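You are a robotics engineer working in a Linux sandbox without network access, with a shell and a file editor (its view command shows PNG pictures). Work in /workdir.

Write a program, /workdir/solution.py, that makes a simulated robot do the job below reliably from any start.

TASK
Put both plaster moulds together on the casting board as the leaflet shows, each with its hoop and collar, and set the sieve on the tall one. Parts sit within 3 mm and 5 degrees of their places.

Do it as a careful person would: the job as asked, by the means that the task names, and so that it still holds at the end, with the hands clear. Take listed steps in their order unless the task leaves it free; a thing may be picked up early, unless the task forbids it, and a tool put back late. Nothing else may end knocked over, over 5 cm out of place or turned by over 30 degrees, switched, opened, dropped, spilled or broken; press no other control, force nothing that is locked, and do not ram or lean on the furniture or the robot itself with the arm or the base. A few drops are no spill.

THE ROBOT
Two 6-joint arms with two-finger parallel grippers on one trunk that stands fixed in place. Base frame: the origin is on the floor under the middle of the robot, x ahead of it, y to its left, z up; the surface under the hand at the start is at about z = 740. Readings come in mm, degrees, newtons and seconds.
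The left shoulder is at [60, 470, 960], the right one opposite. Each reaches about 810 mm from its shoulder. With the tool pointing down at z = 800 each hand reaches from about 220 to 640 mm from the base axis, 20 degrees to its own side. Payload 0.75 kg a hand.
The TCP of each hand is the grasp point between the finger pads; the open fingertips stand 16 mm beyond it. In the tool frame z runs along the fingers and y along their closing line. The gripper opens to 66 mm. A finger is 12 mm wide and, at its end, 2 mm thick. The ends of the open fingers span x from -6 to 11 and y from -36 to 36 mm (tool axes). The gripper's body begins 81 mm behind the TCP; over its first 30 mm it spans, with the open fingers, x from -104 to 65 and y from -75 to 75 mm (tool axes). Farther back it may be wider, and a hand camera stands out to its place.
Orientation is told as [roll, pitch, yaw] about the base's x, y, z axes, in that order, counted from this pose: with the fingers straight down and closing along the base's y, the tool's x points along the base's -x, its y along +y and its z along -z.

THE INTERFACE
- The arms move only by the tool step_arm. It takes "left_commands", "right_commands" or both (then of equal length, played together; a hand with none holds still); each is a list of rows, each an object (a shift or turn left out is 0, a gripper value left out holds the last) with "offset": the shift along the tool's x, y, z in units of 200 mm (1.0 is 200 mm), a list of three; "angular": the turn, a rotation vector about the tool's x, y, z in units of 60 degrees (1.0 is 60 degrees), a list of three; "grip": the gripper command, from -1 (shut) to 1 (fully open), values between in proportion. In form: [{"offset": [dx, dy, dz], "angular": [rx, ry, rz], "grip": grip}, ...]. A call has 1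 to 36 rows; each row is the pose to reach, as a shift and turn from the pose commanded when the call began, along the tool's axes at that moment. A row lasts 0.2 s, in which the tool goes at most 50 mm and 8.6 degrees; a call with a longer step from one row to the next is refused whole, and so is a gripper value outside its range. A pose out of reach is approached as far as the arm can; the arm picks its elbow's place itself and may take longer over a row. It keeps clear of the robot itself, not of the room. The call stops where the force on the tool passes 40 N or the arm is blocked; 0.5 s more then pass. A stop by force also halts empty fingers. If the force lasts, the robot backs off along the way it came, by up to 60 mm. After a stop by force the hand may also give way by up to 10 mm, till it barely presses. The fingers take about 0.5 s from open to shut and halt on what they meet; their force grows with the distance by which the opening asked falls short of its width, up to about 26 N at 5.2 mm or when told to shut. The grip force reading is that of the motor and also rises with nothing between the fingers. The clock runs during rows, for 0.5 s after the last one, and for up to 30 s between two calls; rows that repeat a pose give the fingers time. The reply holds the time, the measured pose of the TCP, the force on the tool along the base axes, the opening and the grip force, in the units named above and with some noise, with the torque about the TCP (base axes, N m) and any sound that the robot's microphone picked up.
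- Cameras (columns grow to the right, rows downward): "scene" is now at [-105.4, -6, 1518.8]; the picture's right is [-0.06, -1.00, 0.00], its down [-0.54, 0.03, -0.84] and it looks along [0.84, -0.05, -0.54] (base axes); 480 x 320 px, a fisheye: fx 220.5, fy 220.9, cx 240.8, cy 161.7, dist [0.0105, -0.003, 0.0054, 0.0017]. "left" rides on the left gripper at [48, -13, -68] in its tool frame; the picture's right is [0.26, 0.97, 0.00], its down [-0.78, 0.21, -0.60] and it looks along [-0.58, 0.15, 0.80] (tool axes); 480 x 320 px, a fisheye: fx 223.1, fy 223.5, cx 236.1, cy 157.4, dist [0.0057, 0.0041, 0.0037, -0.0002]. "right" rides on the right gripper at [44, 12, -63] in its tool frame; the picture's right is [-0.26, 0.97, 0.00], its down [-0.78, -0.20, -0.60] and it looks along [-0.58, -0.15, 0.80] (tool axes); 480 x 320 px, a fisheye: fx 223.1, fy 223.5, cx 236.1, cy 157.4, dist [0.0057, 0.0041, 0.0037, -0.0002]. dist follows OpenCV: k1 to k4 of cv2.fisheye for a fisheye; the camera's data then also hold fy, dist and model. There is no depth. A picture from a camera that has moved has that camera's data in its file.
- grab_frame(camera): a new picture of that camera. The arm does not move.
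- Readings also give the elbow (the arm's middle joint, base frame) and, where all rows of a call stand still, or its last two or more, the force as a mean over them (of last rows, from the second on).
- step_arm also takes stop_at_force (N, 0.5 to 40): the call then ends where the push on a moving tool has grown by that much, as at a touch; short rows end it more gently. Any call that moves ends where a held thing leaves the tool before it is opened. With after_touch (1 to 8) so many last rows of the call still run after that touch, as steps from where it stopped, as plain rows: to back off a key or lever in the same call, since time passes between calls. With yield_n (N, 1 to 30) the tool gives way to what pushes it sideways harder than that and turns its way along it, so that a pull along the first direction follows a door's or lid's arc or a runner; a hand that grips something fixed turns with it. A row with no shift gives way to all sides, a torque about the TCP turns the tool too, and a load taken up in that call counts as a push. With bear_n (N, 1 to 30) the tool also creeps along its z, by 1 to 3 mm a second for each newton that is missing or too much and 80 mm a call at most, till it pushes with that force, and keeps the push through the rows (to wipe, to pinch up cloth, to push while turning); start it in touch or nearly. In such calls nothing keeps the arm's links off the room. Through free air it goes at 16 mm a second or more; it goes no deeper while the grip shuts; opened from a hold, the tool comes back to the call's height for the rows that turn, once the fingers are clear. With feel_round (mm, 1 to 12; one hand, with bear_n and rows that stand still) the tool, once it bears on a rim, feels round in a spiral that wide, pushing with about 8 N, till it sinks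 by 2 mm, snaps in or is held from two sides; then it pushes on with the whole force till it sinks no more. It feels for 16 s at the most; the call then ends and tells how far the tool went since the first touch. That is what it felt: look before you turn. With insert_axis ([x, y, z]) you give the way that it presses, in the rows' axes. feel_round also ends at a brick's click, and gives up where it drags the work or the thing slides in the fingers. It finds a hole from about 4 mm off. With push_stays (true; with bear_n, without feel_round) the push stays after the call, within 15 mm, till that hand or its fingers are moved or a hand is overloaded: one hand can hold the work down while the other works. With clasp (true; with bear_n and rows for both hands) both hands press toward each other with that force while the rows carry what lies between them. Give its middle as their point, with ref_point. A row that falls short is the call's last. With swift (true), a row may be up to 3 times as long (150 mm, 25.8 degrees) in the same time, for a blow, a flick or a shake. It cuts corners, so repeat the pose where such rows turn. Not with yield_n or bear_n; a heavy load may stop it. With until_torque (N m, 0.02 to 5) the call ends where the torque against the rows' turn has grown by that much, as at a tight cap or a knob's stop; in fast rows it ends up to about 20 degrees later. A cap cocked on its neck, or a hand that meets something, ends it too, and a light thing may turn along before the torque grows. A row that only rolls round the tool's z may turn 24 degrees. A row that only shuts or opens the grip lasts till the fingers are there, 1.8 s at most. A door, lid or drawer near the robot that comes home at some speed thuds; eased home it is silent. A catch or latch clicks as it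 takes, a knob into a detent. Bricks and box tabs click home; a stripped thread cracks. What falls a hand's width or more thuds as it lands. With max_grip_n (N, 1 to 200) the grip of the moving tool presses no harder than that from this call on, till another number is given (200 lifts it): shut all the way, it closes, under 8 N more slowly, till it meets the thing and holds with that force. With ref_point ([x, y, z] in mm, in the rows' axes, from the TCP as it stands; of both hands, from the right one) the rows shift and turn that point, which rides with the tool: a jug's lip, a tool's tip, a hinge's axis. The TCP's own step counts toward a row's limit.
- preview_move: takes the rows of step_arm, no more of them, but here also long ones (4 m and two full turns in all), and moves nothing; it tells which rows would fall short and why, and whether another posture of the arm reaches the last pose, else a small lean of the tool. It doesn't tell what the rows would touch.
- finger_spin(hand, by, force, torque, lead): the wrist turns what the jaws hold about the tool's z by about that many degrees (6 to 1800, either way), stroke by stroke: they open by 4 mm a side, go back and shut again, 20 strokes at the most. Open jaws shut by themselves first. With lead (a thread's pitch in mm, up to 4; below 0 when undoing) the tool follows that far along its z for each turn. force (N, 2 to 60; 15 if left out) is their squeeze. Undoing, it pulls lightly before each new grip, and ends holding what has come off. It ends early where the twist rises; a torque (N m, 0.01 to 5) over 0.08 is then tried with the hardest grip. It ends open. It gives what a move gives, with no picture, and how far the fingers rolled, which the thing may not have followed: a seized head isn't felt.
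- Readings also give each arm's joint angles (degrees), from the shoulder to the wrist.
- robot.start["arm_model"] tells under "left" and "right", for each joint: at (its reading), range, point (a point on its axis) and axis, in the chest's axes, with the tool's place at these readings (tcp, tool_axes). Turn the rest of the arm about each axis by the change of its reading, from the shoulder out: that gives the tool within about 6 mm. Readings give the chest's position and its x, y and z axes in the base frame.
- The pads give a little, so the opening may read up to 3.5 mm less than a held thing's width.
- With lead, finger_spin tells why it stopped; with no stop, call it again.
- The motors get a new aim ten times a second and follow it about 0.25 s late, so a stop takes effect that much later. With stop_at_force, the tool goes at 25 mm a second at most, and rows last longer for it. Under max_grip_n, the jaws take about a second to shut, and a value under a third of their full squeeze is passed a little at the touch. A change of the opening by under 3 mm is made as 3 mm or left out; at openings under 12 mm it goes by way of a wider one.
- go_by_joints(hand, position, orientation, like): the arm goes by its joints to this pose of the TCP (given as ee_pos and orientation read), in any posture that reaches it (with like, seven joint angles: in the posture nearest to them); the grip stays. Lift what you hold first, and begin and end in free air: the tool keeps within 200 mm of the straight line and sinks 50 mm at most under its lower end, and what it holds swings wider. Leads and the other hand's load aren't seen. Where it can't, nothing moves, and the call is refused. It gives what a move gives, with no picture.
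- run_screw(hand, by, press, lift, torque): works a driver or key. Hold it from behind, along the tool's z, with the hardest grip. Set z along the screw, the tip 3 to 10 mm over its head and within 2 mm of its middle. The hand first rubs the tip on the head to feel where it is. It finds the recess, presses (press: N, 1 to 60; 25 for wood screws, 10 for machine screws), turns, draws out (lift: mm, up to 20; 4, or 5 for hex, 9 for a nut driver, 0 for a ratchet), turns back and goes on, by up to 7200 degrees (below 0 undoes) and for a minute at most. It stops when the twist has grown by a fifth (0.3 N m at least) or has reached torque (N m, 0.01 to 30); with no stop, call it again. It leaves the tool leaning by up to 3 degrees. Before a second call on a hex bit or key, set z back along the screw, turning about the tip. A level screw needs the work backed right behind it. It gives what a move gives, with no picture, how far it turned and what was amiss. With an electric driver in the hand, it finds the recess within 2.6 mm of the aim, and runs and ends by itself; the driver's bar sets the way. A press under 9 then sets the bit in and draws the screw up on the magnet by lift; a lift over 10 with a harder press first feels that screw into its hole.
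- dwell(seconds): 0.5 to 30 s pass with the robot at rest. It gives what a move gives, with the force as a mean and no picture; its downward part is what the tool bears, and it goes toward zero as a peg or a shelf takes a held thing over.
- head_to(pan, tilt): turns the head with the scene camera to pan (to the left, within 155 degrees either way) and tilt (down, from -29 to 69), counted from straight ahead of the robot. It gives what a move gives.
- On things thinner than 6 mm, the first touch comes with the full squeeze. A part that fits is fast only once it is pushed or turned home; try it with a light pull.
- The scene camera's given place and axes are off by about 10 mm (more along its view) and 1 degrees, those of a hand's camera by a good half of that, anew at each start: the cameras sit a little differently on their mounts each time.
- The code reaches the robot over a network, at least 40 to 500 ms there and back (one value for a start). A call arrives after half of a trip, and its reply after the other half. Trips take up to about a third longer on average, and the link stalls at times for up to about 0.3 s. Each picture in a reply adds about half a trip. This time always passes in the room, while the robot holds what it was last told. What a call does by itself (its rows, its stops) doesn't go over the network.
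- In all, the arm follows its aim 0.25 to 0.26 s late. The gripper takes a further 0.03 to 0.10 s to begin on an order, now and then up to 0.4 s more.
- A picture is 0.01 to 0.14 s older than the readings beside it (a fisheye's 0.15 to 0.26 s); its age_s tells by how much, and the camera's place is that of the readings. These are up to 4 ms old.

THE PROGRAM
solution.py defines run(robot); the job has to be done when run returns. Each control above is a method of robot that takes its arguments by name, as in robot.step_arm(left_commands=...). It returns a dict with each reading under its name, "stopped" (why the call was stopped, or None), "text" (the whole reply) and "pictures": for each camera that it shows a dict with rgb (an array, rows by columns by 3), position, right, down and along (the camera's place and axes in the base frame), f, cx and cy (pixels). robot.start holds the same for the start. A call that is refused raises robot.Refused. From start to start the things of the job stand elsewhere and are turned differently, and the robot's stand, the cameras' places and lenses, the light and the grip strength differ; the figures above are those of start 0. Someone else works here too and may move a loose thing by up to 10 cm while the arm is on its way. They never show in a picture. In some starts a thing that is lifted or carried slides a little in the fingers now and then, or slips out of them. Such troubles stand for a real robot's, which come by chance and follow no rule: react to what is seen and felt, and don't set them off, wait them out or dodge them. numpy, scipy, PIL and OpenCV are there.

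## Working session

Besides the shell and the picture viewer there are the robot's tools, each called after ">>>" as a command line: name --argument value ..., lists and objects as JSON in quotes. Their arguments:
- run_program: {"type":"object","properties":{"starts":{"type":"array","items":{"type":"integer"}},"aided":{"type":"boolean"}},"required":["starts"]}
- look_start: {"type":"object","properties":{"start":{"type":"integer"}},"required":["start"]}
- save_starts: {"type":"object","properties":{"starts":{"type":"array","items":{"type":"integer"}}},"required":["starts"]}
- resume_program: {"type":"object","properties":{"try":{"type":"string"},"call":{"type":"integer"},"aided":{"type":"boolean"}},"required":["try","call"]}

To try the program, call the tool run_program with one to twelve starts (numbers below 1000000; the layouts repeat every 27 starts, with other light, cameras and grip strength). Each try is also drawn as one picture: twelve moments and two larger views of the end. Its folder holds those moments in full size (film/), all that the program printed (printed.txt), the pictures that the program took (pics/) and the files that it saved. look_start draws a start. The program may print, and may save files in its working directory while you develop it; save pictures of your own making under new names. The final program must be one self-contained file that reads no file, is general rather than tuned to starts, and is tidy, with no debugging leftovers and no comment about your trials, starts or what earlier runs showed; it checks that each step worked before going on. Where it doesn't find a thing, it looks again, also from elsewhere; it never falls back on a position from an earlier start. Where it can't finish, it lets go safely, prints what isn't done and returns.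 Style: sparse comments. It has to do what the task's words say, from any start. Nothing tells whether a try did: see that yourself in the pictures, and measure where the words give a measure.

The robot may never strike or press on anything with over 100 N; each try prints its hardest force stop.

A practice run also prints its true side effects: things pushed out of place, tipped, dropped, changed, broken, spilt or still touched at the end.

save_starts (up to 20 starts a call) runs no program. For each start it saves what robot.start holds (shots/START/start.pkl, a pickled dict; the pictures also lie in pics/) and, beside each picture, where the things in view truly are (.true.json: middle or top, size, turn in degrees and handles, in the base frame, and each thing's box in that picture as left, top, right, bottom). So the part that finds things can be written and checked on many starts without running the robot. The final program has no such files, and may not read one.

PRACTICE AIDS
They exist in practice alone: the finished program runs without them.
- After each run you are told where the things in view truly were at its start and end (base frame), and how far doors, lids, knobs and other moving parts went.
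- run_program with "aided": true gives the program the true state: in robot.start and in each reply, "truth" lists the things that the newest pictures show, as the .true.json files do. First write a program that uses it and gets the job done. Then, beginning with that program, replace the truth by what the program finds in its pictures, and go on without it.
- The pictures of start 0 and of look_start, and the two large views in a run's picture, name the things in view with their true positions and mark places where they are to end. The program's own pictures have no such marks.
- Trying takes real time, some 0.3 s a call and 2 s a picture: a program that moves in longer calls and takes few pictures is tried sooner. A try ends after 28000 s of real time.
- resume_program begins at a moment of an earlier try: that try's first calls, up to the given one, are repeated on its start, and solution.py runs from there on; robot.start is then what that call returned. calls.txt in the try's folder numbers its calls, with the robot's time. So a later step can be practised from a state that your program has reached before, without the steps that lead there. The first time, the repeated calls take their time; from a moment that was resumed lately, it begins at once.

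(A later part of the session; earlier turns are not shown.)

```bash
cd /workdir/dev; cat g_plan.py c_par.py a_geom.py
```

```text
from f_find import *


# ------------------------------------------------------------------ grasps

def block(*sides):
    ticks = [np.linspace(a, b, int((b - a) / 17) + 2) for a, b in sides]
    X = np.stack(np.meshgrid(*ticks), -1).reshape(-1, 3)
    return X[((X == X.min(0)) | (X == X.max(0))).any(1)]


PALM = np.vstack([block((-40, 26), (-76, 76), (-125, -72)), block((-104, -40), (-45, 45), (-125, -81)),
                  block((24, 68), (-30, 30), (-125, -48)), block((-35, 35), (-35, 35), (-235, -125))])
PAD = np.array([(x, np.interp(-z, -FINGER[:, 0], FINGER[:, 3]), z) for z in np.arange(16, -45, -2.0)
                for x in np.linspace(*(np.interp(-z, -FINGER[:, 0], FINGER[:, k]) for k in (1, 2)), 7)])

# Kind, radius and height of the point between the pads, lowest height of the fingertips, greatest width of the jaws,
# bearings about the part's axis, and whether the jaws close along the radius.
ROUND = range(0, 360, 15)
HOOP_WALL = [a for a in ROUND if 20 < a % 180 < 160]
HOLDS = [('vfoot', 0, 24, 17.2, 46, [a + b for a in ROUND[::6] for b in (-18, -9, 0, 9, 18)], True),
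         ('efoot', 0, 24, 17.5, 30, [a + b for a in (90, 270) for b in range(-45, 46, 15)], True),
         ('quarter', 31, 88, 81, 32, range(-21, 22, 7), True), ('quarter', 31.4, 86, 79, 64, (0,), False),
         ('half', 25.5, 48, 39, 20, range(-60, 61, 15), True),
         ('rhoop', 61, 8, 2.5, 13, (0, 180), False), ('rhoop', 46.6, 8, 2.5, 7, HOOP_WALL, True),
         ('bhoop', 49, 8, 2.5, 13, (0, 180), False), ('bhoop', 34.7, 8, 2.5, 7, HOOP_WALL, True),
         ('vcollar', 29, 18, 9, 31, ROUND, True), ('ecollar', 0, 15, 8, 61, ROUND, True), ('sieve', 0, 24, 15, 61, ROUND, True)]
# Kind, roll of the lying part, and the fingertips' place along, across and above its axis.
TOPPLED_HOLDS = [('quarter', 0, 73, 0, -40), ('quarter', 180, 73, 0, 21), ('quarter', 135, 73, 22, 9), ('quarter', 225, 73, -22, 9),
                 ('half', 13, 38, 26, -6), ('half', -13, 38, -26, -6), ('half', 180, 42, 0, 7)]


@functools.cache
def hand_points(width):
    heights = (16, 11, 6, 0, -7, -15, -25, -35, -45, -55, -70)
    return np.vstack([*(finger_ring(z, width, sign) for z in heights for sign in (-1, 1)), PALM])


def tightness(room):
    return 5 * np.exp(-room / 1.5) if room > .8 else np.inf


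class Grasp:
    """The tool's pose in a part's axes, the jaws' width on the part, the way back out, and the room on that way
    between the part and the fingers at some openings."""

    def __init__(self, shape, T, width, cost):
        self.pose, self.width = T, width
        tips = apply(T, hand_points(66)[:32])[:, 2].min()
        self.back = np.clip((shape.high[2] + 6 - tips) / max(-T[2, 2], .1), 20, 45)
        self.way = np.array([shift(0, 0, -s) for s in np.linspace(0, self.back, 5)])
        self.room = {opening: min(shape.distance(apply(T @ U, hand_points(opening))).min() for U in self.way)
                     for opening in {min(round(width + more), 66) for more in (6, 9, 12, 16)}}
        self.cost = cost + tightness(max(self.room.values()))

    def turned(self, angle):
        other = copy.copy(self)
        other.pose = turn('z', angle) @ self.pose
        return other


def close_jaws(shape, T):
    """The jaws' width on the shape, and the tool's pose once it is centred on it."""
    reach, stops = np.arange(0, 34, .5, np.float32), []
    for sign in (-1, 1):
        X = apply(T, PAD * [1, sign, 1]) + sign * reach[:, None, None] * T[:3, 1]
        gaps = shape.distance(X).min(1)
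        free = np.flatnonzero(gaps <= 0).max(initial=-1) + 1
        stops.append(reach[free] - gaps[free] if 0 < free < len(reach) else 99)
    return sum(stops), T @ shift(0, (stops[1] - stops[0]) / 2, 0)


@functools.cache
def upright_grasps(kind):
    shape, found = SHAPES[kind], []
    for radius, height, floor, widest, bearings, radial in (hold[1:] for hold in HOLDS if hold[0] == kind):
        for flip, lean, bearing in itertools.product((0, 180) if radius else (0,), range(-50, 51, 5), bearings if shape.sector else bearings[:1]):
            R = turn('z', flip + 90 * radial) @ DOWN @ turn('y', lean)
            tip = apply(R, [(FINGER[0, 1], 0, 16), (FINGER[0, 2], 0, 16)])
            offset = (floor - height + np.ptp(tip[:, 2]) / 2) / R[2, 2] * R[:3, 2] - tip.mean(0)
            options = [(*close_jaws(shape, turn('z', bearing) @ shift(radius, aside, height) @ shift(*offset) @ R), abs(aside))
                       for aside in (range(-6, 7, 2) if radius and radial else (0,))]
            width, T, _ = min(options, key=lambda option: option[0] + .25 * option[2])
            hidden = kind.endswith('hoop') and inv(T)[0, 3] < -20
            if width < widest and not hidden:
                cost = (lean / 28) ** 2 + (not 7 < width < 61)
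                if shape.sector:
                    camera_above = max(np.degrees(np.arcsin(T[2, 0])) - 5, 0)
                    cost += .6 * (bearing / max(*bearings, 1)) ** 2 + (camera_above / 12) ** 2
                grasp = Grasp(shape, T, width, cost)
                found += [grasp] if shape.sector else [grasp.turned(other - bearing) for other in bearings]
    return found


@functools.cache
def toppled_grasps(kind):
    shape, found = SHAPES[kind], []
    for (_, roll, *tips), flip, lean in itertools.product([h for h in TOPPLED_HOLDS if h[0] == kind], (0, 180), (-30, -15, 0, *range(10, 51, 5))):
        T = turn('z', -roll) @ turn('y', -90) @ shift(*tips) @ turn('y', lean) @ turn('z', flip) @ DOWN @ shift(0, 0, -16)
        width, T = close_jaws(shape, T)
        if width < 64.5:
            found.append(Grasp(shape, T, width, ((lean - 35) / 40) ** 2))
    return found


def grasps(thing, W):
    return [grasp for grasp in (toppled_grasps if toppled(W) else upright_grasps)(thing.kind) if grasp.cost < np.inf]


# ---------------------------------------------------------------- planning

LIMITS = np.array([(-140, 140), (-60, 78), (14, 150), (-150, 150), (15, 122), (-168, 168)]).T
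CLUTTER_TOP = TABLE + 290
CHEST_FRONT, CHEST_TOP = 160, 960


def strain(q):
    """A cost that grows toward the joints' limits and is infinite beyond them."""
    margins = np.minimum(q - LIMITS[0], LIMITS[1] - q)
    return np.where((margins > 0).all(-1), np.exp(-abs(margins) / 8) @ [2, 2, 7, 2, 3, 2], np.inf)


def straight(world, side, A, B, pitch):
    """Joint angles along the straight line from A to B, or None."""
    x = untwist(inv(A) @ B)
    n = int(max(np.linalg.norm(x[:3]) / pitch, np.linalg.norm(x[3:]) / 4)) + 2
    path = world.joints_for(side, A @ [twist(x * s) for s in np.linspace(0, 1, n)])
    return path if (path > LIMITS[0]).all() and (path < LIMITS[1]).all() and abs(np.diff(path, axis=0)).max() < 30 else None


def clearance(world, poses, cloud, obstacles):
    """For each of the tool's poses, how near its cloud of points comes to the table, the clutter or an obstacle."""
    poses = np.array(poses, np.float32)
    X = cloud.astype(np.float32) @ poses[:, :3, :3].transpose(0, 2, 1) + poses[:, None, :3, 3]
    gaps = np.minimum(X[..., 2] - TABLE, np.maximum(world.clutter[cells_of(X)] - 8, X[..., 2] - CLUTTER_TOP))
    gaps = np.minimum(gaps, np.maximum(X[..., 0] - CHEST_FRONT, X[..., 2] - CHEST_TOP))
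    for shoulder in SHOULDER.values():
        gaps = np.minimum(gaps, np.maximum(np.hypot(X[..., 0] - shoulder[0], X[..., 1] - shoulder[1]) - 125, X[..., 2] - 1020))
    for shape, W in obstacles:
        middle, half = apply(W, shape.middle), abs(W[:3, :3]) @ (shape.high - shape.middle) + 30
        near = (X[..., 2] < middle[2] + half[2]) & (abs(X[..., 0] - middle[0]) < half[0]) & (abs(X[..., 1] - middle[1]) < half[1])
        if near.any():
            gaps[near] = np.minimum(gaps[near], shape.distance(apply(inv(W), X[near])))
    return np.minimum(gaps.min(1), 30)


def others(world, thing=None):
    return [(t.shape, t.pose) for t in world.standing() if t is not thing] + world.planned


def load_points(thing, T, width):
    """The hand's points with those of the thing that it holds at T."""
    points = thing.shape.points
    return np.vstack([hand_points(round(width)), apply(T, points[::1 + len(points) // 300]), apply(T, thing.shape.solid[:80])])


def stance(world, side, thing, W, grasp):
    """What the surroundings add to the cost of coming in to this grasp on the thing at W, and the best opening for that."""
    way, obstacles = W @ grasp.pose @ grasp.way, others(world, thing)
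    if straight(world, side, way[0], way[-1], 50) is None or clearance(world, way[::4], PALM, obstacles).min() < 5:
        return np.inf, max(grasp.room, key=grasp.room.get)
    room = {opening: min(own, clearance(world, way, hand_points(opening)[:-len(PALM)], obstacles).min())
            for opening, own in grasp.room.items()}
    opening = max(room, key=lambda opening: room[opening] + .03 * opening)
    shut = clearance(world, way[:1], hand_points(round(grasp.width))[:-len(PALM)], obstacles)[0]
    return tightness(min(room[opening], shut)) - tightness(max(grasp.room.values())), opening


def exits(world, side, T, cloud, obstacles, level, margin):
    """The best way from T to where the cloud is above the level and clear by the margin: aside if need be, then up."""
    lowest, best = apply(T, cloud)[:, 2].min() - TABLE, (np.inf, None)
    for distance in (0, 35, 80):
        for bearing in np.radians(np.arange(0, 360, 30)) if distance else (0,):
            aside = distance * np.array([np.cos(bearing), np.sin(bearing), .3])
            rise = max(level - lowest - aside[2], 0)
            steps = np.r_[np.arange(0, min(distance + rise, 24), 6), np.arange(24, distance + rise, 12), distance + rise]
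            poses = [shift(*aside * min(s / max(distance, 1), 1) + [0, 0, max(s - distance, 0)]) @ T for s in steps]
            if strain(world.joints_for(side, poses[-1])) == np.inf:
                continue
            gaps = clearance(world, poses, cloud, obstacles)
            if gaps[-1] >= margin and (gaps >= np.minimum(gaps[0] - .6 + .2 * steps, margin * .8)).all():
                legs = [straight(world, side, A, B, pitch=15) for A, B in ((T, shift(*aside) @ T), (shift(*aside) @ T, poses[-1]))]
                cost = np.exp(-gaps / 6).sum()
                if all(leg is not None for leg in legs) and cost < best[0]:
                    best = cost, [leg for leg, length in zip(legs, (distance, rise)) if length > 1]
        if best[1] is not None:
            break
    return best[1]


def crossing(world, side, corners, cloud, obstacles, margin):
    """Whether the joints can go evenly from corner to corner."""
    for a, b in zip(corners, corners[1:]):
        n = int((abs(b - a) * [1, 1, 1, .5, .5, .25]).max() / 1.3) + 2
        if clearance(world, [world.tool(side, q) for q in np.linspace(a, b, n)], cloud, obstacles).min() < margin:
            return False
    return True


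def route(world, side, start, end, cloud, obstacles, lowest=20):
    """Legs (paths of joint angles) out and across, and legs down to the end, no higher than they have to be; or None."""
    if max(strain(world.joints_for(side, T)) for T in (start, end)) == np.inf:
        return None
    for margin in (14, 7, 2):
        out, into = None, None
        for level in range(lowest, 240, 30):
            out, into = (new if new is not None else old for old, new in
                         zip((out, into), (exits(world, side, T, cloud, obstacles, level, margin) for T in (start, end))))
            if out is not None and into is not None:
                a = out[-1][-1] if out else world.joints_for(side, start)
                b = into[-1][-1] if into else world.joints_for(side, end)
                for lift in (0, 6, 14) if level < 200 else (0, 6, 14, 25):
                    middle = (a + b) / 2 - [0, lift, 0, 0, 0, 0]
                    if crossing(world, side, (a, middle, b), cloud, obstacles, margin):
                        return [*out, np.array([a, middle, b])], [leg[::-1] for leg in into[::-1]]
    return None
from b_shape import *


def casting_board():
    boxes = [(-79.7, -154.7, 0, 79.7, 154.7, 15, 0)]
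    for y, dx, dy, long_x, long_y in ((70, 63.9, 63.9, 41.2, 41.2), (-80, 47.9, 56.9, 30, 36.3)):
        for s in (-1, 1):
            boxes += [(s * dx - 4.25, y - long_y, 16.3, s * dx + 4.25, y + long_y, 24, 2),
                      (-long_x, y + s * dy - 4.25, 16.3, long_x, y + s * dy + 4.25, 24, 2)]
    return Shape(boxes=boxes, pitch=4)


def foot(length, breadth, boss, recess, rib, bearings):
    rim = recess + 2.3
    profile = [(0, 0, 0), (rim + .6, 0, 0), (rim + .6, 23.15, 0), (rim, 23.15), (recess, 20.15), (recess, 15.4),
               (boss, 15.4), (boss, 28.4), (boss - 2.9, 31.7), (0, 31.7, 0)]
    ribs = [apply(turn('z', a), [(boss + 3, y, 15.4), (recess - 2, y, 15.4)]) for a in bearings for y in (-rib, rib)]
    return Shape(profile, boxes=[(-length, -breadth, .3, length, breadth, 23.15, 0)], bore=rim, lines=ribs)


def hoop(inner, outer, lugs):
    return Shape([(inner, 0), (outer, 0), (outer, 15.15), (inner, 15.15)],
                 boxes=[(outer - 1, -5.7, .3, lugs, 5.7, 14.4, 0), (-lugs, -5.7, .3, 1 - outer, 5.7, 14.4, 0)])


def collar(height, outer, spigot, recess, mouth, bore):
    return Shape([(bore, 0), (spigot, 0), (spigot, 6.3, 0), (outer, 6.3), (outer, height - 2), (outer - 2, height),
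                  (recess + 2.2, height), (recess, height - 3), (recess, height - 6.9), (mouth, height - 6.9)])


def open_fingers():
    lines = []
    for s in (-1, 1):
        a, b = (-1.4, s * 32.6, 14.7), (8.7, s * 32.8, 14.7)
        lines += [(a, b), (a, (-16.8, s * 36.7, -30)), (b, (15.8, s * 47.7, -20))]
    return Shape(lines=lines, boxes=[(-1, -1, -200, 1, 1, -199, 0)], pitch=1.5)


SHAPES = {
    'board': casting_board(),
    'fingers': open_fingers(),
    'vfoot': foot(59.1, 59.1, 21.9, 50.05, 2.4, (45, 135, 225, 315)),
    'efoot': foot(52, 43, 13.9, 37.05, 1.2, (0, 180)),
    'quarter': Shape([(22.3, 5.9), (48.9, 5.9), (48.9, 57.8), (44.4, 57.8), (44.4, 93.6, 0), (41.45, 99.9), (27.7, 99.9),
                      (25.55, 96.7), (25.55, 92.9), (17.65, 92.9), (17.75, 80, 0), (21.15, 72, 0), (28.2, 62, 0), (32.5, 53, 0),
                      (34.6, 43, 0), (33.1, 34, 0), (29.9, 26, 0), (22.3, 15.8)], span=45, pitch=2.5, throat=19),
    'half': Shape([(14.1, .4), (36, .4), (36, 29.7), (32.45, 29.7), (32.45, 53.5, 0), (29.55, 59.85), (23.8, 59.85), (21.7, 56.7),
                   (21.7, 53), (19.15, 45, 0), (17.9, 36, 0), (15.4, 29, 0), (10.3, 24, 0), (9.8, 23.6), (14.1, 23.6)], span=90, pitch=2.5),
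    'rhoop': hoop(45.05, 48.2, 68.7),
    'bhoop': hoop(33.2, 36.35, 56.65),
    'vcollar': collar(29.9, 40.7, 25, 25.6, 17.7, 15.9),
    'ecollar': collar(23.9, 28.6, 21, 20.2, 19.1, 17.2),
    'sieve': Shape([(0, 0, 0), (23, 0), (23, 6.2, 0), (29.15, 6.2), (29.15, 33.8), (25.75, 33.8), (25.75, 8.8), (19.8, 8.8),
                    (19.8, 7, 0), (0, 7, 0)]),
}

# z, then the x and y (from the pad) that a finger spans there
FINGER = np.array([(16, -4.5, 7, 0, 2), (0, -9.5, 10, 1, 9.5), (-20, -16.5, 14.5, 2, 18), (-40, -24, 20, 3, 25),
                   (-55, -28, 30, 4, 28), (-75, -22, 22, 4, 28)])


def finger_ring(z, width, sign):
    x0, x1, y0, y1 = (np.interp(-z, -FINGER[:, 0], column) for column in FINGER.T[1:])
    corners = np.array([(x, sign * (width / 2 + y), z) for x, y in ((x0, y0), (x1, y0), (x1, y1), (x0, y1))])
    return np.vstack([np.linspace(a, b, 4, endpoint=False) for a, b in zip(corners, np.roll(corners, 1, 0))])
import contextlib
import copy
import functools
import heapq
import itertools

import cv2
import numpy as np
from scipy import ndimage
from scipy.spatial.transform import Rotation

TABLE = 740.0
SIDES = ('left', 'right')


# ---------------------------------------------------------------- geometry

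def unit(v):
    return v / np.maximum(np.linalg.norm(v, axis=-1, keepdims=True), 1e-9)


def pose(R=None, p=(0, 0, 0)):
    T = np.eye(4)
    if R is not None:
        T[:3, :3] = R
    T[:3, 3] = p
    return T


def shift(x, y, z):
    return pose(None, (x, y, z))


def turn(axis, deg):
    i, j = {'x': (1, 2), 'y': (2, 0), 'z': (0, 1)}[axis]
    c, s = np.cos(np.radians(deg)), np.sin(np.radians(deg))
    T = np.eye(4)
    T[i, i], T[i, j], T[j, i], T[j, j] = c, -s, s, c
    return T


def planar(x, y, z, yaw):
    return shift(x, y, z) @ turn('z', yaw)


def inv(T):
    return pose(T[:3, :3].T, -T[:3, :3].T @ T[:3, 3])


def apply(T, P):
    return np.asarray(P) @ T[:3, :3].T + T[:3, 3]


def twist(x):
    return pose(cv2.Rodrigues(np.radians(np.array(x[3:6], float)))[0], x[:3])


def untwist(T):
    return np.r_[T[:3, 3], Rotation.from_matrix(T[:3, :3]).as_rotvec(degrees=True)]


def adjoint(T):
    """Takes a small twist in T's axes (mm, degrees) to the base's (mm, radians)."""
    R, A = T[:3, :3], np.zeros((6, 6))
    A[:3, :3] = R
    A[3:, 3:] = np.radians(R)
    A[:3, 3:] = np.cross(T[:3, 3], A[3:, 3:].T).T
    return A


def yaw_of(T):
    return np.degrees(np.arctan2(T[1, 0] - T[0, 1], T[0, 0] + T[1, 1]))


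def tilt_of(T):
    return np.degrees(np.arccos(np.clip(T[2, 2], -1, 1)))


def toppled(T):
    return tilt_of(T) > 45


def wrap(angle, period=360):
    return (angle + period / 2) % period - period / 2


# -------------------------------------------------------------- kinematics

SHOULDER = {'left': np.array([60.0, 470, 960]), 'right': np.array([60.0, -470, 960])}
UPPER, FORE, HAND = 305.8, 300.0, 199.7
DOWN = turn('y', 180)


def joint_frames(side, q):
    frames, T = [], shift(*SHOULDER[side])
    for axis, angle, length in zip('zyyzyz', q, (0, 0, UPPER, FORE, 0, 0)):
        T = T @ shift(0, 0, length) @ turn(axis, angle)
        frames.append(T)
    return frames


def forward(side, q):
    return joint_frames(side, q)[-1] @ shift(0, 0, HAND)


def inverse(side, T):
    """Elbow-up joint angles for a pose or an array of poses; NaN where the wrist can't get there."""
    w = T[..., :3, 3] - T[..., :3, 2] * HAND - SHOULDER[side]
    d = np.linalg.norm(w, axis=-1)
    d = np.where((d > 50) & (d < UPPER + FORE), d, np.nan)
    base = np.arctan2(w[..., 1], w[..., 0])
    lift = np.arccos(w[..., 2] / d) - np.arccos((UPPER**2 + d * d - FORE**2) / (2 * UPPER * d))
    bend = np.pi - np.arccos((UPPER**2 + FORE**2 - d * d) / (2 * UPPER * FORE))
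    cb, sb, cp, sp = (f(angle)[..., None] for angle in (base, lift + bend) for f in (np.cos, np.sin))
    ahead, up = cb * T[..., 0, :3] + sb * T[..., 1, :3], T[..., 2, :3]
    x, y, z = cp * ahead - sp * up, cb * T[..., 1, :3] - sb * T[..., 0, :3], sp * ahead + cp * up
    wrist = np.arctan2(y[..., 2], x[..., 2]), np.arccos(np.clip(z[..., 2], -1, 1)), np.arctan2(z[..., 1], -z[..., 0])
    return np.degrees(np.stack([base, lift, bend, *wrist], -1))


def read_pose(reply, side):
    R = Rotation.from_euler('xyz', reply[side + '_orientation'], degrees=True).as_matrix()
    return pose(R @ DOWN[:3, :3], reply[side + '_ee_pos'])
```

```bash
cd /workdir/dev; cat e_world.py; cat ld.py; cat seg.sh; cat z_dev.py
```

```text
from d_view import *


# ---------------------------------------------------------- the world model

# Spreads (mm, degrees) of an arm's joint offsets, its camera's mount and its base.
ARM_SPREAD = [1.2, 1, 1, 3, 3, 3, 5, 5, 14, .6, .6, .6, 4, 3, 1.5]
HEAD_SPREAD = [.01] * 6 + [10, 10, 22, 1, 1, 1] + [.01] * 3
DRIFT = [.01] * 6 + [.02] * 3 + [.01] * 3 + [.03] * 3
PLAY = .08
STANDING = (6, 6, .3, .15, .15, 6)
FALLEN = (6, 6, 3, 6, 6, 6)
FINE = (4, 3, 2, 2)
WIDE = (7, 6, 5, 4, 3, 2, 2)


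class Thing:
    def __init__(self, world, kind, slot):
        self.world, self.kind, self.shape, self.slot = world, kind, SHAPES[kind], slot
        self.known, self.holder, self.detours = False, None, 0

    def put(self, T, spread, holder=None):
        """Starts its estimate anew; T is in the base's axes, or in those of the hand that holds it."""
        self.known, self.holder = True, holder
        self.anchor = np.eye(4) if holder else shift(*apply(T, self.shape.middle))
        self.rest = inv(self.anchor) @ T
        self.world.restart(self.slot, spread)

    @property
    def pose(self):
        return self.anchor @ twist(self.world.state[self.slot]) @ self.rest

    @property
    def middle(self):
        return apply(self.pose, self.shape.middle)

    @property
    def foot(self):
        return apply(self.pose, self.shape.middle * [1, 1, 0])

    @property
    def loose(self):
        """Whether it is a part that rests on the table or has toppled."""
        return self in self.world.parts and not self.holder and (toppled(self.pose) or apply(self.pose, self.shape.points)[:, 2].min() < TABLE + 10)

    def lose(self):
        self.known, self.holder = False, None


class World:
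    """One Gaussian estimate of the arms' and cameras' errors and of the things' poses, fed by edges in pictures."""

    def __init__(self, kinds):
        self.slots = {name: 15 * i + np.arange(15) for i, name in enumerate((*SIDES, 'scene'))}
        self.things = [Thing(self, kind, 45 + 6 * i + np.arange(6)) for i, kind in enumerate(kinds)]
        spread = np.r_[ARM_SPREAD, ARM_SPREAD, HEAD_SPREAD, np.ones(6 * len(kinds))]
        self.state, self.mean, self.cov = np.zeros(len(spread)), np.zeros(len(spread)), np.diag(spread ** 2)
        self.posterior = self.cov
        self.board, self.parts = self.things[0], self.things[3:]
        self.clutter = self.field = self.bare = None
        self.planned, self.failed = [], []

    def standing(self):
        return [t for t in self.things if t.known and not t.holder]

    @contextlib.contextmanager
    def foreseeing(self, obstacles):
        self.planned = list(obstacles)
        yield
        self.planned = []

    def restart(self, slot, spread):
        self.state[slot] = self.mean[slot] = self.cov[slot] = self.cov[:, slot] = 0
        self.cov[slot, slot] = np.square(spread)

    def tool(self, side, joints):
        errors = self.state[self.slots[side]]
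        return shift(*errors[12:]) @ forward(side, joints + errors[:6])

    def joints_for(self, side, T):
        errors = self.state[self.slots[side]]
        return inverse(side, shift(*-errors[12:]) @ T) - errors[:6]

    def hand(self, view):
        return self.tool(view.name, view.joints + view.play) if view.name in SIDES else np.eye(4)

    def camera(self, view):
        return self.hand(view) @ view.mount @ twist(self.state[self.slots[view.name][6:12]])

    def camera_slopes(self, view):
        slopes = np.c_[np.zeros((6, 6)), adjoint(self.camera(view)), np.eye(6, 3)]
        if view.name in SIDES:
            errors = self.state[self.slots[view.name]]
            for i, F in enumerate(joint_frames(view.name, view.joints + view.play + errors[:6])):
                slopes[:, i] = adjoint(shift(*errors[12:]) @ F)[:, 5 if i in (0, 3, 5) else 4]
        return slopes

    def place(self, thing, view):
        return self.hand(view) @ thing.pose if thing.holder else thing.pose

    def mask(self, view):
        if view.name in SIDES:
            view.mask_fingers(inv(self.camera(view)) @ self.hand(view))

    def blockers(self, view, but=None):
        back = inv(self.camera(view))
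        return [(t.shape, back @ self.place(t, view)) for t in self.things
                if t.known and t is not but and t.holder in (None, view.name) and t.kind != 'fingers']

    def match(self, view, thing, reach, W=None):
        T = inv(self.camera(view)) @ (self.place(thing, view) if W is None else W)
        if thing.kind == 'fingers':
            return Match(view, thing.shape, T, reach, masked=False)
        return Match(view, thing.shape, T, reach, self.blockers(view, thing))

    def adjust(self, sightings, reaches=FINE, seeming=None):
        """Fits the estimate to sightings {view: things}. seeming {(view, thing): pose} tells where to
        pair edges first, for things that the estimate puts too far off."""
        prior, n = np.linalg.inv(self.cov), len(self.state)
        for k, reach in enumerate(reaches):
            first = seeming if seeming and k == 0 else {}
            matches = {view: [(t, self.match(view, t, reach, first.get((view, t)))) for t in things]
                       for view, things in sightings.items()}
            for _ in range(3 if first else 1):
                H, g, plays = prior.copy(), prior @ (self.state - self.mean), []
                for view in matches:
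                    A, b = self.normal_equations(view, matches[view])
                    K = np.linalg.inv(A[n:, n:] + np.eye(6) / PLAY ** 2)
                    pull = b[n:] + view.play / PLAY ** 2
                    H += A[:n, :n] - A[:n, n:] @ K @ A[n:, :n]
                    g += b[:n] - A[:n, n:] @ K @ pull
                    plays.append((view, K @ pull, K @ A[n:, :n]))
                self.posterior = np.linalg.inv(H)
                step = -self.posterior @ g
                self.state += step
                for view, own, coupled in plays:
                    view.play = view.play - own - coupled @ step

    def normal_equations(self, view, matches):
        n, C, slopes = len(self.state), self.camera(view), self.camera_slopes(view)
        A, b = np.zeros((n + 6, n + 6)), np.zeros(n + 6)
        for thing, match in matches:
            if match.seen < 8:
                continue
            residuals, rows = match.misfit(C, self.place(thing, view))
            camera = -rows @ slopes
            if thing.holder:
                camera[:, :6] = camera[:, 12:] = 0
            pivot = self.hand(view) if thing.holder else thing.anchor
            J = np.c_[camera, rows @ adjoint(pivot @ shift(*self.state[thing.slot[:3]])), camera[:, :6]]
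            columns = np.r_[self.slots[view.name], thing.slot, n + np.arange(6)]
            A[np.ix_(columns, columns)] += J.T @ (J * match.weights[:, None])
            b[columns] += J.T @ (match.weights * residuals)
        return A, b

    def age(self):
        """Lets the estimate grow a little less sure, so that the newest pictures count most."""
        drift = np.zeros(len(self.state))
        for side in SIDES:
            drift[self.slots[side]] = DRIFT
        for thing in self.standing():
            drift[thing.slot] = .1, .1, .02, .01, .01, .05
        self.cov = self.cov + np.diag(drift ** 2)

    def commit(self):
        self.mean, self.cov = self.state.copy(), (self.posterior + self.posterior.T) / 2

    def revert(self):
        self.state = self.mean.copy()

    def refine(self, views, thing, W, spread, reaches=WIDE, pivot=None):
        """Fits one thing alone, the cameras staying as they are. Gives its pose and how well its edges agree."""
        pivot = shift(*apply(W, thing.shape.middle)) if pivot is None else pivot
        rest, x, stiffness = inv(pivot) @ W, np.zeros(6), np.diag(1 / np.square(spread, dtype=float))
        for reach in reaches:
            H, g = stiffness.copy(), stiffness @ x
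            matches = [self.match(view, thing, reach, W) for view in views]
            for match in matches:
                residuals, rows = match.misfit(self.camera(match.view), W)
                J = rows @ adjoint(pivot @ shift(*x[:3]))
                H += J.T @ (J * match.weights[:, None])
                g += J.T @ (match.weights * residuals)
            x -= np.linalg.solve(H, g)
            W = pivot @ twist(x) @ rest
        return W, sum(m.agreed for m in matches) / (sum(m.seen for m in matches) + 8)

    def edge_scores(self, views, thing, W, offsets):
        """How much edge lies under the thing's outline, for the pose W shifted by each of the offsets."""
        total, count = np.zeros(len(offsets)), np.full(len(offsets), 8.0)
        fingers = thing.kind == 'fingers'
        for view in views:
            back = inv(self.camera(view))
            P, _, normals, spacing, _ = view.outline(thing.shape, back @ W, () if fingers else self.blockers(view, thing), False)
            some = slice(None, None, 1 + len(P) // 150)
            direction = np.round(np.arctan2(normals[some, 1], normals[some, 0]) * 12 / np.pi).astype(int) % 12
            rows, columns = view.pixels(view.project(apply(back @ W, P[some]) + (offsets @ back[:3, :3].T)[:, None]))
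            share = np.minimum(spacing[some] / 3, 1) * some.step * (view.clear[rows, columns] | fingers)
            total += (view.edge_maps()[direction, rows, columns] * share).sum(1) / 255
            count += share.sum(1)
        return total / count

    def search(self, views, thing, poses, offsets):
        scores = np.array([self.edge_scores(views, thing, W, offsets) for W in poses])
        i, j = np.unravel_index(scores.argmax(), scores.shape)
        return shift(*offsets[j]) @ poses[i]


def turned(W, middle, yaws):
    return np.array([shift(*middle) @ turn('z', yaw) @ shift(*-np.array(middle)) @ W for yaw in yaws])


def lattice(*axes):
    """All points within +-reach at the given pitch, for (reach, pitch) on each axis."""
    ticks = [pitch * np.arange(-(reach // pitch), reach // pitch + 1) for reach, pitch in axes]
    return np.stack(np.meshgrid(*ticks, indexing='ij'), -1).reshape(-1, len(axes)).astype(float)
"""Loads a snapshot of a run into the current modules."""
from j_job import *
from devkit import *
import pickle,glob,sys,time
np.set_printoptions(suppress=True,linewidth=200,precision=1)
@functools.cache
def files(run):
    d=glob.glob(f'/workdir/runs/{run}*')[0]; return pickle.load(open(d+'/log.pkl','rb')),pickle.load(open(d+'/snaps.pkl','rb'))
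def load(run,call=10**6):
    L,S=files(run); k,s=[x for x in S if x[0]<=call][-1]
    w=World([t[0] for t in s['things']]); w.state,w.mean,w.cov=s['state'].copy(),s['state'].copy(),s['cov'].copy(); w.posterior=w.cov
    for t,(_,kn,h,a,r) in zip(w.things,s['things']): t.known,t.holder,t.anchor,t.rest=kn,h,a,r
    w.clutter,w.bare,w.failed=s['clutter'].astype(float),s['bare'].astype(float),list(s['failed'])
    w.field=s.get('field')
    if 'field' not in s:
        s0=S[0][1]; out=np.ones(CELLS,np.uint8); cells=np.vstack([apply(a@r,SHAPES[k].points)-CORNER for k,kn,h,a,r in s0['things'] if kn and not h])[:,1::-1]/CELL
        cv2.fillConvexPoly(out,cv2.convexHull(cells.astype(np.int32)),0); w.field=(ndimage.distance_transform_edt(out)*CELL<170)&(s0['clutter']>20)
    places=[p for st in leaflet() for p in st]
    for p,i in zip(places,s['placed']): p.thing=i and w.things[i]; p.checked=bool(i)
    return w,places,s,k
def views_of(run,w,a,b):
    L,_=files(run); V=[]
    for k in range(a,min(b,len(L['log']))):
        n,kw,rep=L['log'][k]
        if n=='grab_frame':
            c=kw['camera']; pic=rep['pictures'][c]
            v=View(c,pic) if c=='scene' else View(c,pic,inv(read_pose(L['start'],c))@camera_pose(L['start']['pictures'][c]),L['log'][k-1][2][c+'_grip_width'])
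            v.k=k; w.mask(v); V.append(v)
    return V
def truth(run,call):
    L,_=files(run); T={}
    return next((rep['truth'] for _,_,rep in L['log'][:call][::-1] if rep.get('truth')),None)
def plan_img(w,name='/workdir/tmp/a.png',s=3):
    im=np.dstack([np.clip(w.clutter*3,0,200),np.clip(w.bare*3,0,200),np.clip(w.clutter*3,0,200)]).astype(np.uint8); im=cv2.resize(im,None,fx=s,fy=s,interpolation=cv2.INTER_NEAREST)
    for t in w.standing():
        for p in (apply(t.pose,t.shape.points)-CORNER)[:,1::-1]/CELL*s: cv2.circle(im,tuple(p.astype(int).tolist()),0,(0,0,255),-1)
    im=np.ascontiguousarray(im[::-1,::-1]); cv2.imwrite(name,im); return im
awk -v a="$2" -v b="$3" '{n=substr($1,2)+0} /^\[/{p=(n>=a&&n<=b)} p' $(ls /workdir/runs/$1/dev.txt /workdir/runs/$1/printed.txt 2>/dev/null | head -1) | cut -c1-${4:-150} | sed 's/ play \[.*//'
from j_job import *
from devkit import *
import pickle, traceback, time
np.set_printoptions(suppress=True, linewidth=220, precision=1)
LOG = []; T0 = time.time(); DEV = dict(truth=[], n=0, t=0, calls=0)
_print = print; OUT = open('dev.txt', 'w')
def say(*a): _print(f"[{DEV['calls']} {DEV['t']:.0f}s]", *a, file=OUT, flush=True)
def print(*a): _print(*a, file=OUT, flush=True); str(a[0]).startswith(('Both', 'Not done')) and _print(*a)
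class Rec:
    def __init__(s, r): s.r = r; s.start = r.start; s.Refused = r.Refused
    def __getattr__(s, name):
        f = getattr(s.r, name)
        def g(**kw):
            rep = f(**kw); DEV['calls'] += 1; DEV['t'] = rep.get('time', DEV['t'])
            if rep.get('truth'): DEV['truth'] = rep['truth']
            tx = rep.get('text', '')
            if rep.get('stopped') or 'sound' in tx or 'out of reach' in tx or 'would meet' in tx: say('TEXT', name, rep.get('stopped'), [l for l in tx.split('\n') if not l.startswith(('left_', 'right_', 'chest', 'head', 'time'))])
            LOG.append((name, kw, dict(rep))); return rep
        return g
def overlay(w, v, label, s=2):
    im = cv2.resize(v.rgb.astype(np.uint8), None, fx=s, fy=s, interpolation=cv2.INTER_CUBIC)
    for t in w.things:
        if t.known and t.holder in (None, v.name) and t.kind != 'fingers':
            m = w.match(v, t, 2); uv = m.spots - m.offsets[:, None] * m.normals
            for u in (uv + .5) * s - .5: cv2.circle(im, (int(round(u[0] * 8)), int(round(u[1] * 8))), 7, (255, 0, 255) if t.holder else (0, 255, 0), -1, cv2.LINE_AA, 3)
    im = np.ascontiguousarray(im if v.name == 'scene' else im[::-1, ::-1]); cv2.putText(im, label, (3, 18), 0, .7, (255, 255, 0), 2); return im
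def truth_of(t, W):
    c = [(np.linalg.norm(np.array(x['centre']) - apply(W, t.shape.middle)), i) for i, x in enumerate(DEV['truth']) if KIND.get(x['name']) == t.kind]
    return DEV['truth'][min(c)[1]] if c else None
def wrapm(cls, name):
    def deco(f):
        old = getattr(cls, name); setattr(cls, name, lambda self, *a, **k: f(old, self, *a, **k))
    return deco
_observe = observe
def observe(w, view, *a, **k):
    before = {t: t.pose for t in w.parts if t.known}
    _observe(w, view, *a, **k); DEV['n'] += 1
    r = agreements(w, view, [t for t in w.parts if t.holder == view.name] + in_sight(w, view, 380))
    say(f'look{DEV["n"]}', ' '.join(f'{t.kind[:2]}{"*" if t.holder else ""}:{q:.2f}' for t, q in r.items()), 'play', np.array2string(view.play, precision=2))
    for t in before:
        if t.known:
            d = untwist(inv(before[t] @ shift(*t.shape.middle)) @ t.pose @ shift(*t.shape.middle))
            if t.holder or abs(d).max() > .8: say('     moved', t.kind, d)
        else: say('LOST', t.kind)
    cv2.imwrite(f'v{DEV["n"]:03d}.jpg', overlay(w, view, str(DEV['n']))[..., ::-1])
@wrapm(Arm, 'settle')
def _(old, arm, T, point=(0, 0, 0), *a, **k):
    m = arm.miss(T, point); c = DEV['calls']; old(arm, T, point, *a, **k); say('  settle', m, '->', arm.miss(T, point), DEV['calls'] - c)
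@wrapm(Job, 'pick')
def _(old, job, move, *a, **k):
    say('PICK', move.thing.kind, move.side, 'at', move.thing.middle, 'lean %.0f w %.1f cost %.1f' % (np.degrees(np.arccos(-move.grasp.pose[2, 2])), move.grasp.width, move.cost), 'to', move.goal[:3, 3], f'real {time.time()-T0:.0f}')
    old(job, move, *a, **k); say('  width', job.arms[move.side].width, 'inhand-nominal', untwist(move.thing.pose @ move.grasp.pose))
@wrapm(Job, 'put')
def _(old, job, move, place=None):
    old(job, move, place); t = move.thing; x = truth_of(t, t.pose); goal = place.goal_near(job.world, move.goal) if place else move.goal
    say('  PUT', t.kind, 'table' if not place else 'ok' if place.checked else 'doubt', 'error', untwist(inv(goal @ shift(*t.shape.middle)) @ t.pose @ shift(*t.shape.middle)), 'est', t.middle, 'truth', x and (x['centre'], x['yaw'], x['tilt']))
@wrapm(Job, 'survey')
def _(old, job):
    old(job); say('survey', f'real {time.time()-T0:.0f}', 'board', untwist(job.world.board.pose), 'missing', [t.kind for t in job.missing()])
    for h in SIDES: say(job.world.state[job.world.slots[h]])
@wrapm(Job, 'search')
def _(old, job):
    lost = job.missing(); old(job); say('SEARCH', [(t.kind, t.known and (t.middle.round(), round(tilt_of(t.pose)))) for t in lost | job.missing()])
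@wrapm(Job, 'inspect')
def _(old, job, place):
    P = [(p, p.thing) for p in job.places if p.thing and not p.checked]
    try: old(job, place)
    finally: say('INSPECT', [(p.kind, round(float(p.error(job.world, t)), 2)) for p, t in P if p.checked or not p.thing])
@wrapm(Job, 'seat')
def _(old, job, arm, thing, hand, entry):
    r = old(job, arm, thing, hand, entry); say('  SEAT', r, arm.miss(hand(0), apply(thing.pose, thing.shape.middle * [1, 1, 0])), 'J', arm.joints); return r
def snap(job):
    w = job.world
    return dict(state=w.state.copy(), cov=w.cov.copy(), things=[(t.kind, t.known, t.holder, getattr(t, 'anchor', None), getattr(t, 'rest', None)) for t in w.things], clutter=w.clutter.astype(np.float16), bare=w.bare.astype(np.float16), failed=list(w.failed), field=w.field,
        arms={s: (a.joints.copy(), a.play.copy(), a.width) for s, a in job.arms.items()}, placed=[p.thing and w.things.index(p.thing) for p in job.places], hints=list(job.hints))
SNAPS = []
@wrapm(Job, 'advance')
def _(old, job):
    if job.world.clutter is not None and not (SNAPS and SNAPS[-1][0] == DEV['calls']): SNAPS.append((DEV['calls'], snap(job)))
    return old(job)
def run(robot):
    try:
        job = Job(Rec(robot))
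        try: job.work()
        finally: job.finish()
    except Exception: say(traceback.format_exc()[-500:]); _print('CRASH')
    pickle.dump(dict(start=robot.start, log=LOG), open('log.pkl', 'wb')); pickle.dump(SNAPS, open('snaps.pkl', 'wb')); say(f'end real {time.time()-T0:.0f}')
```

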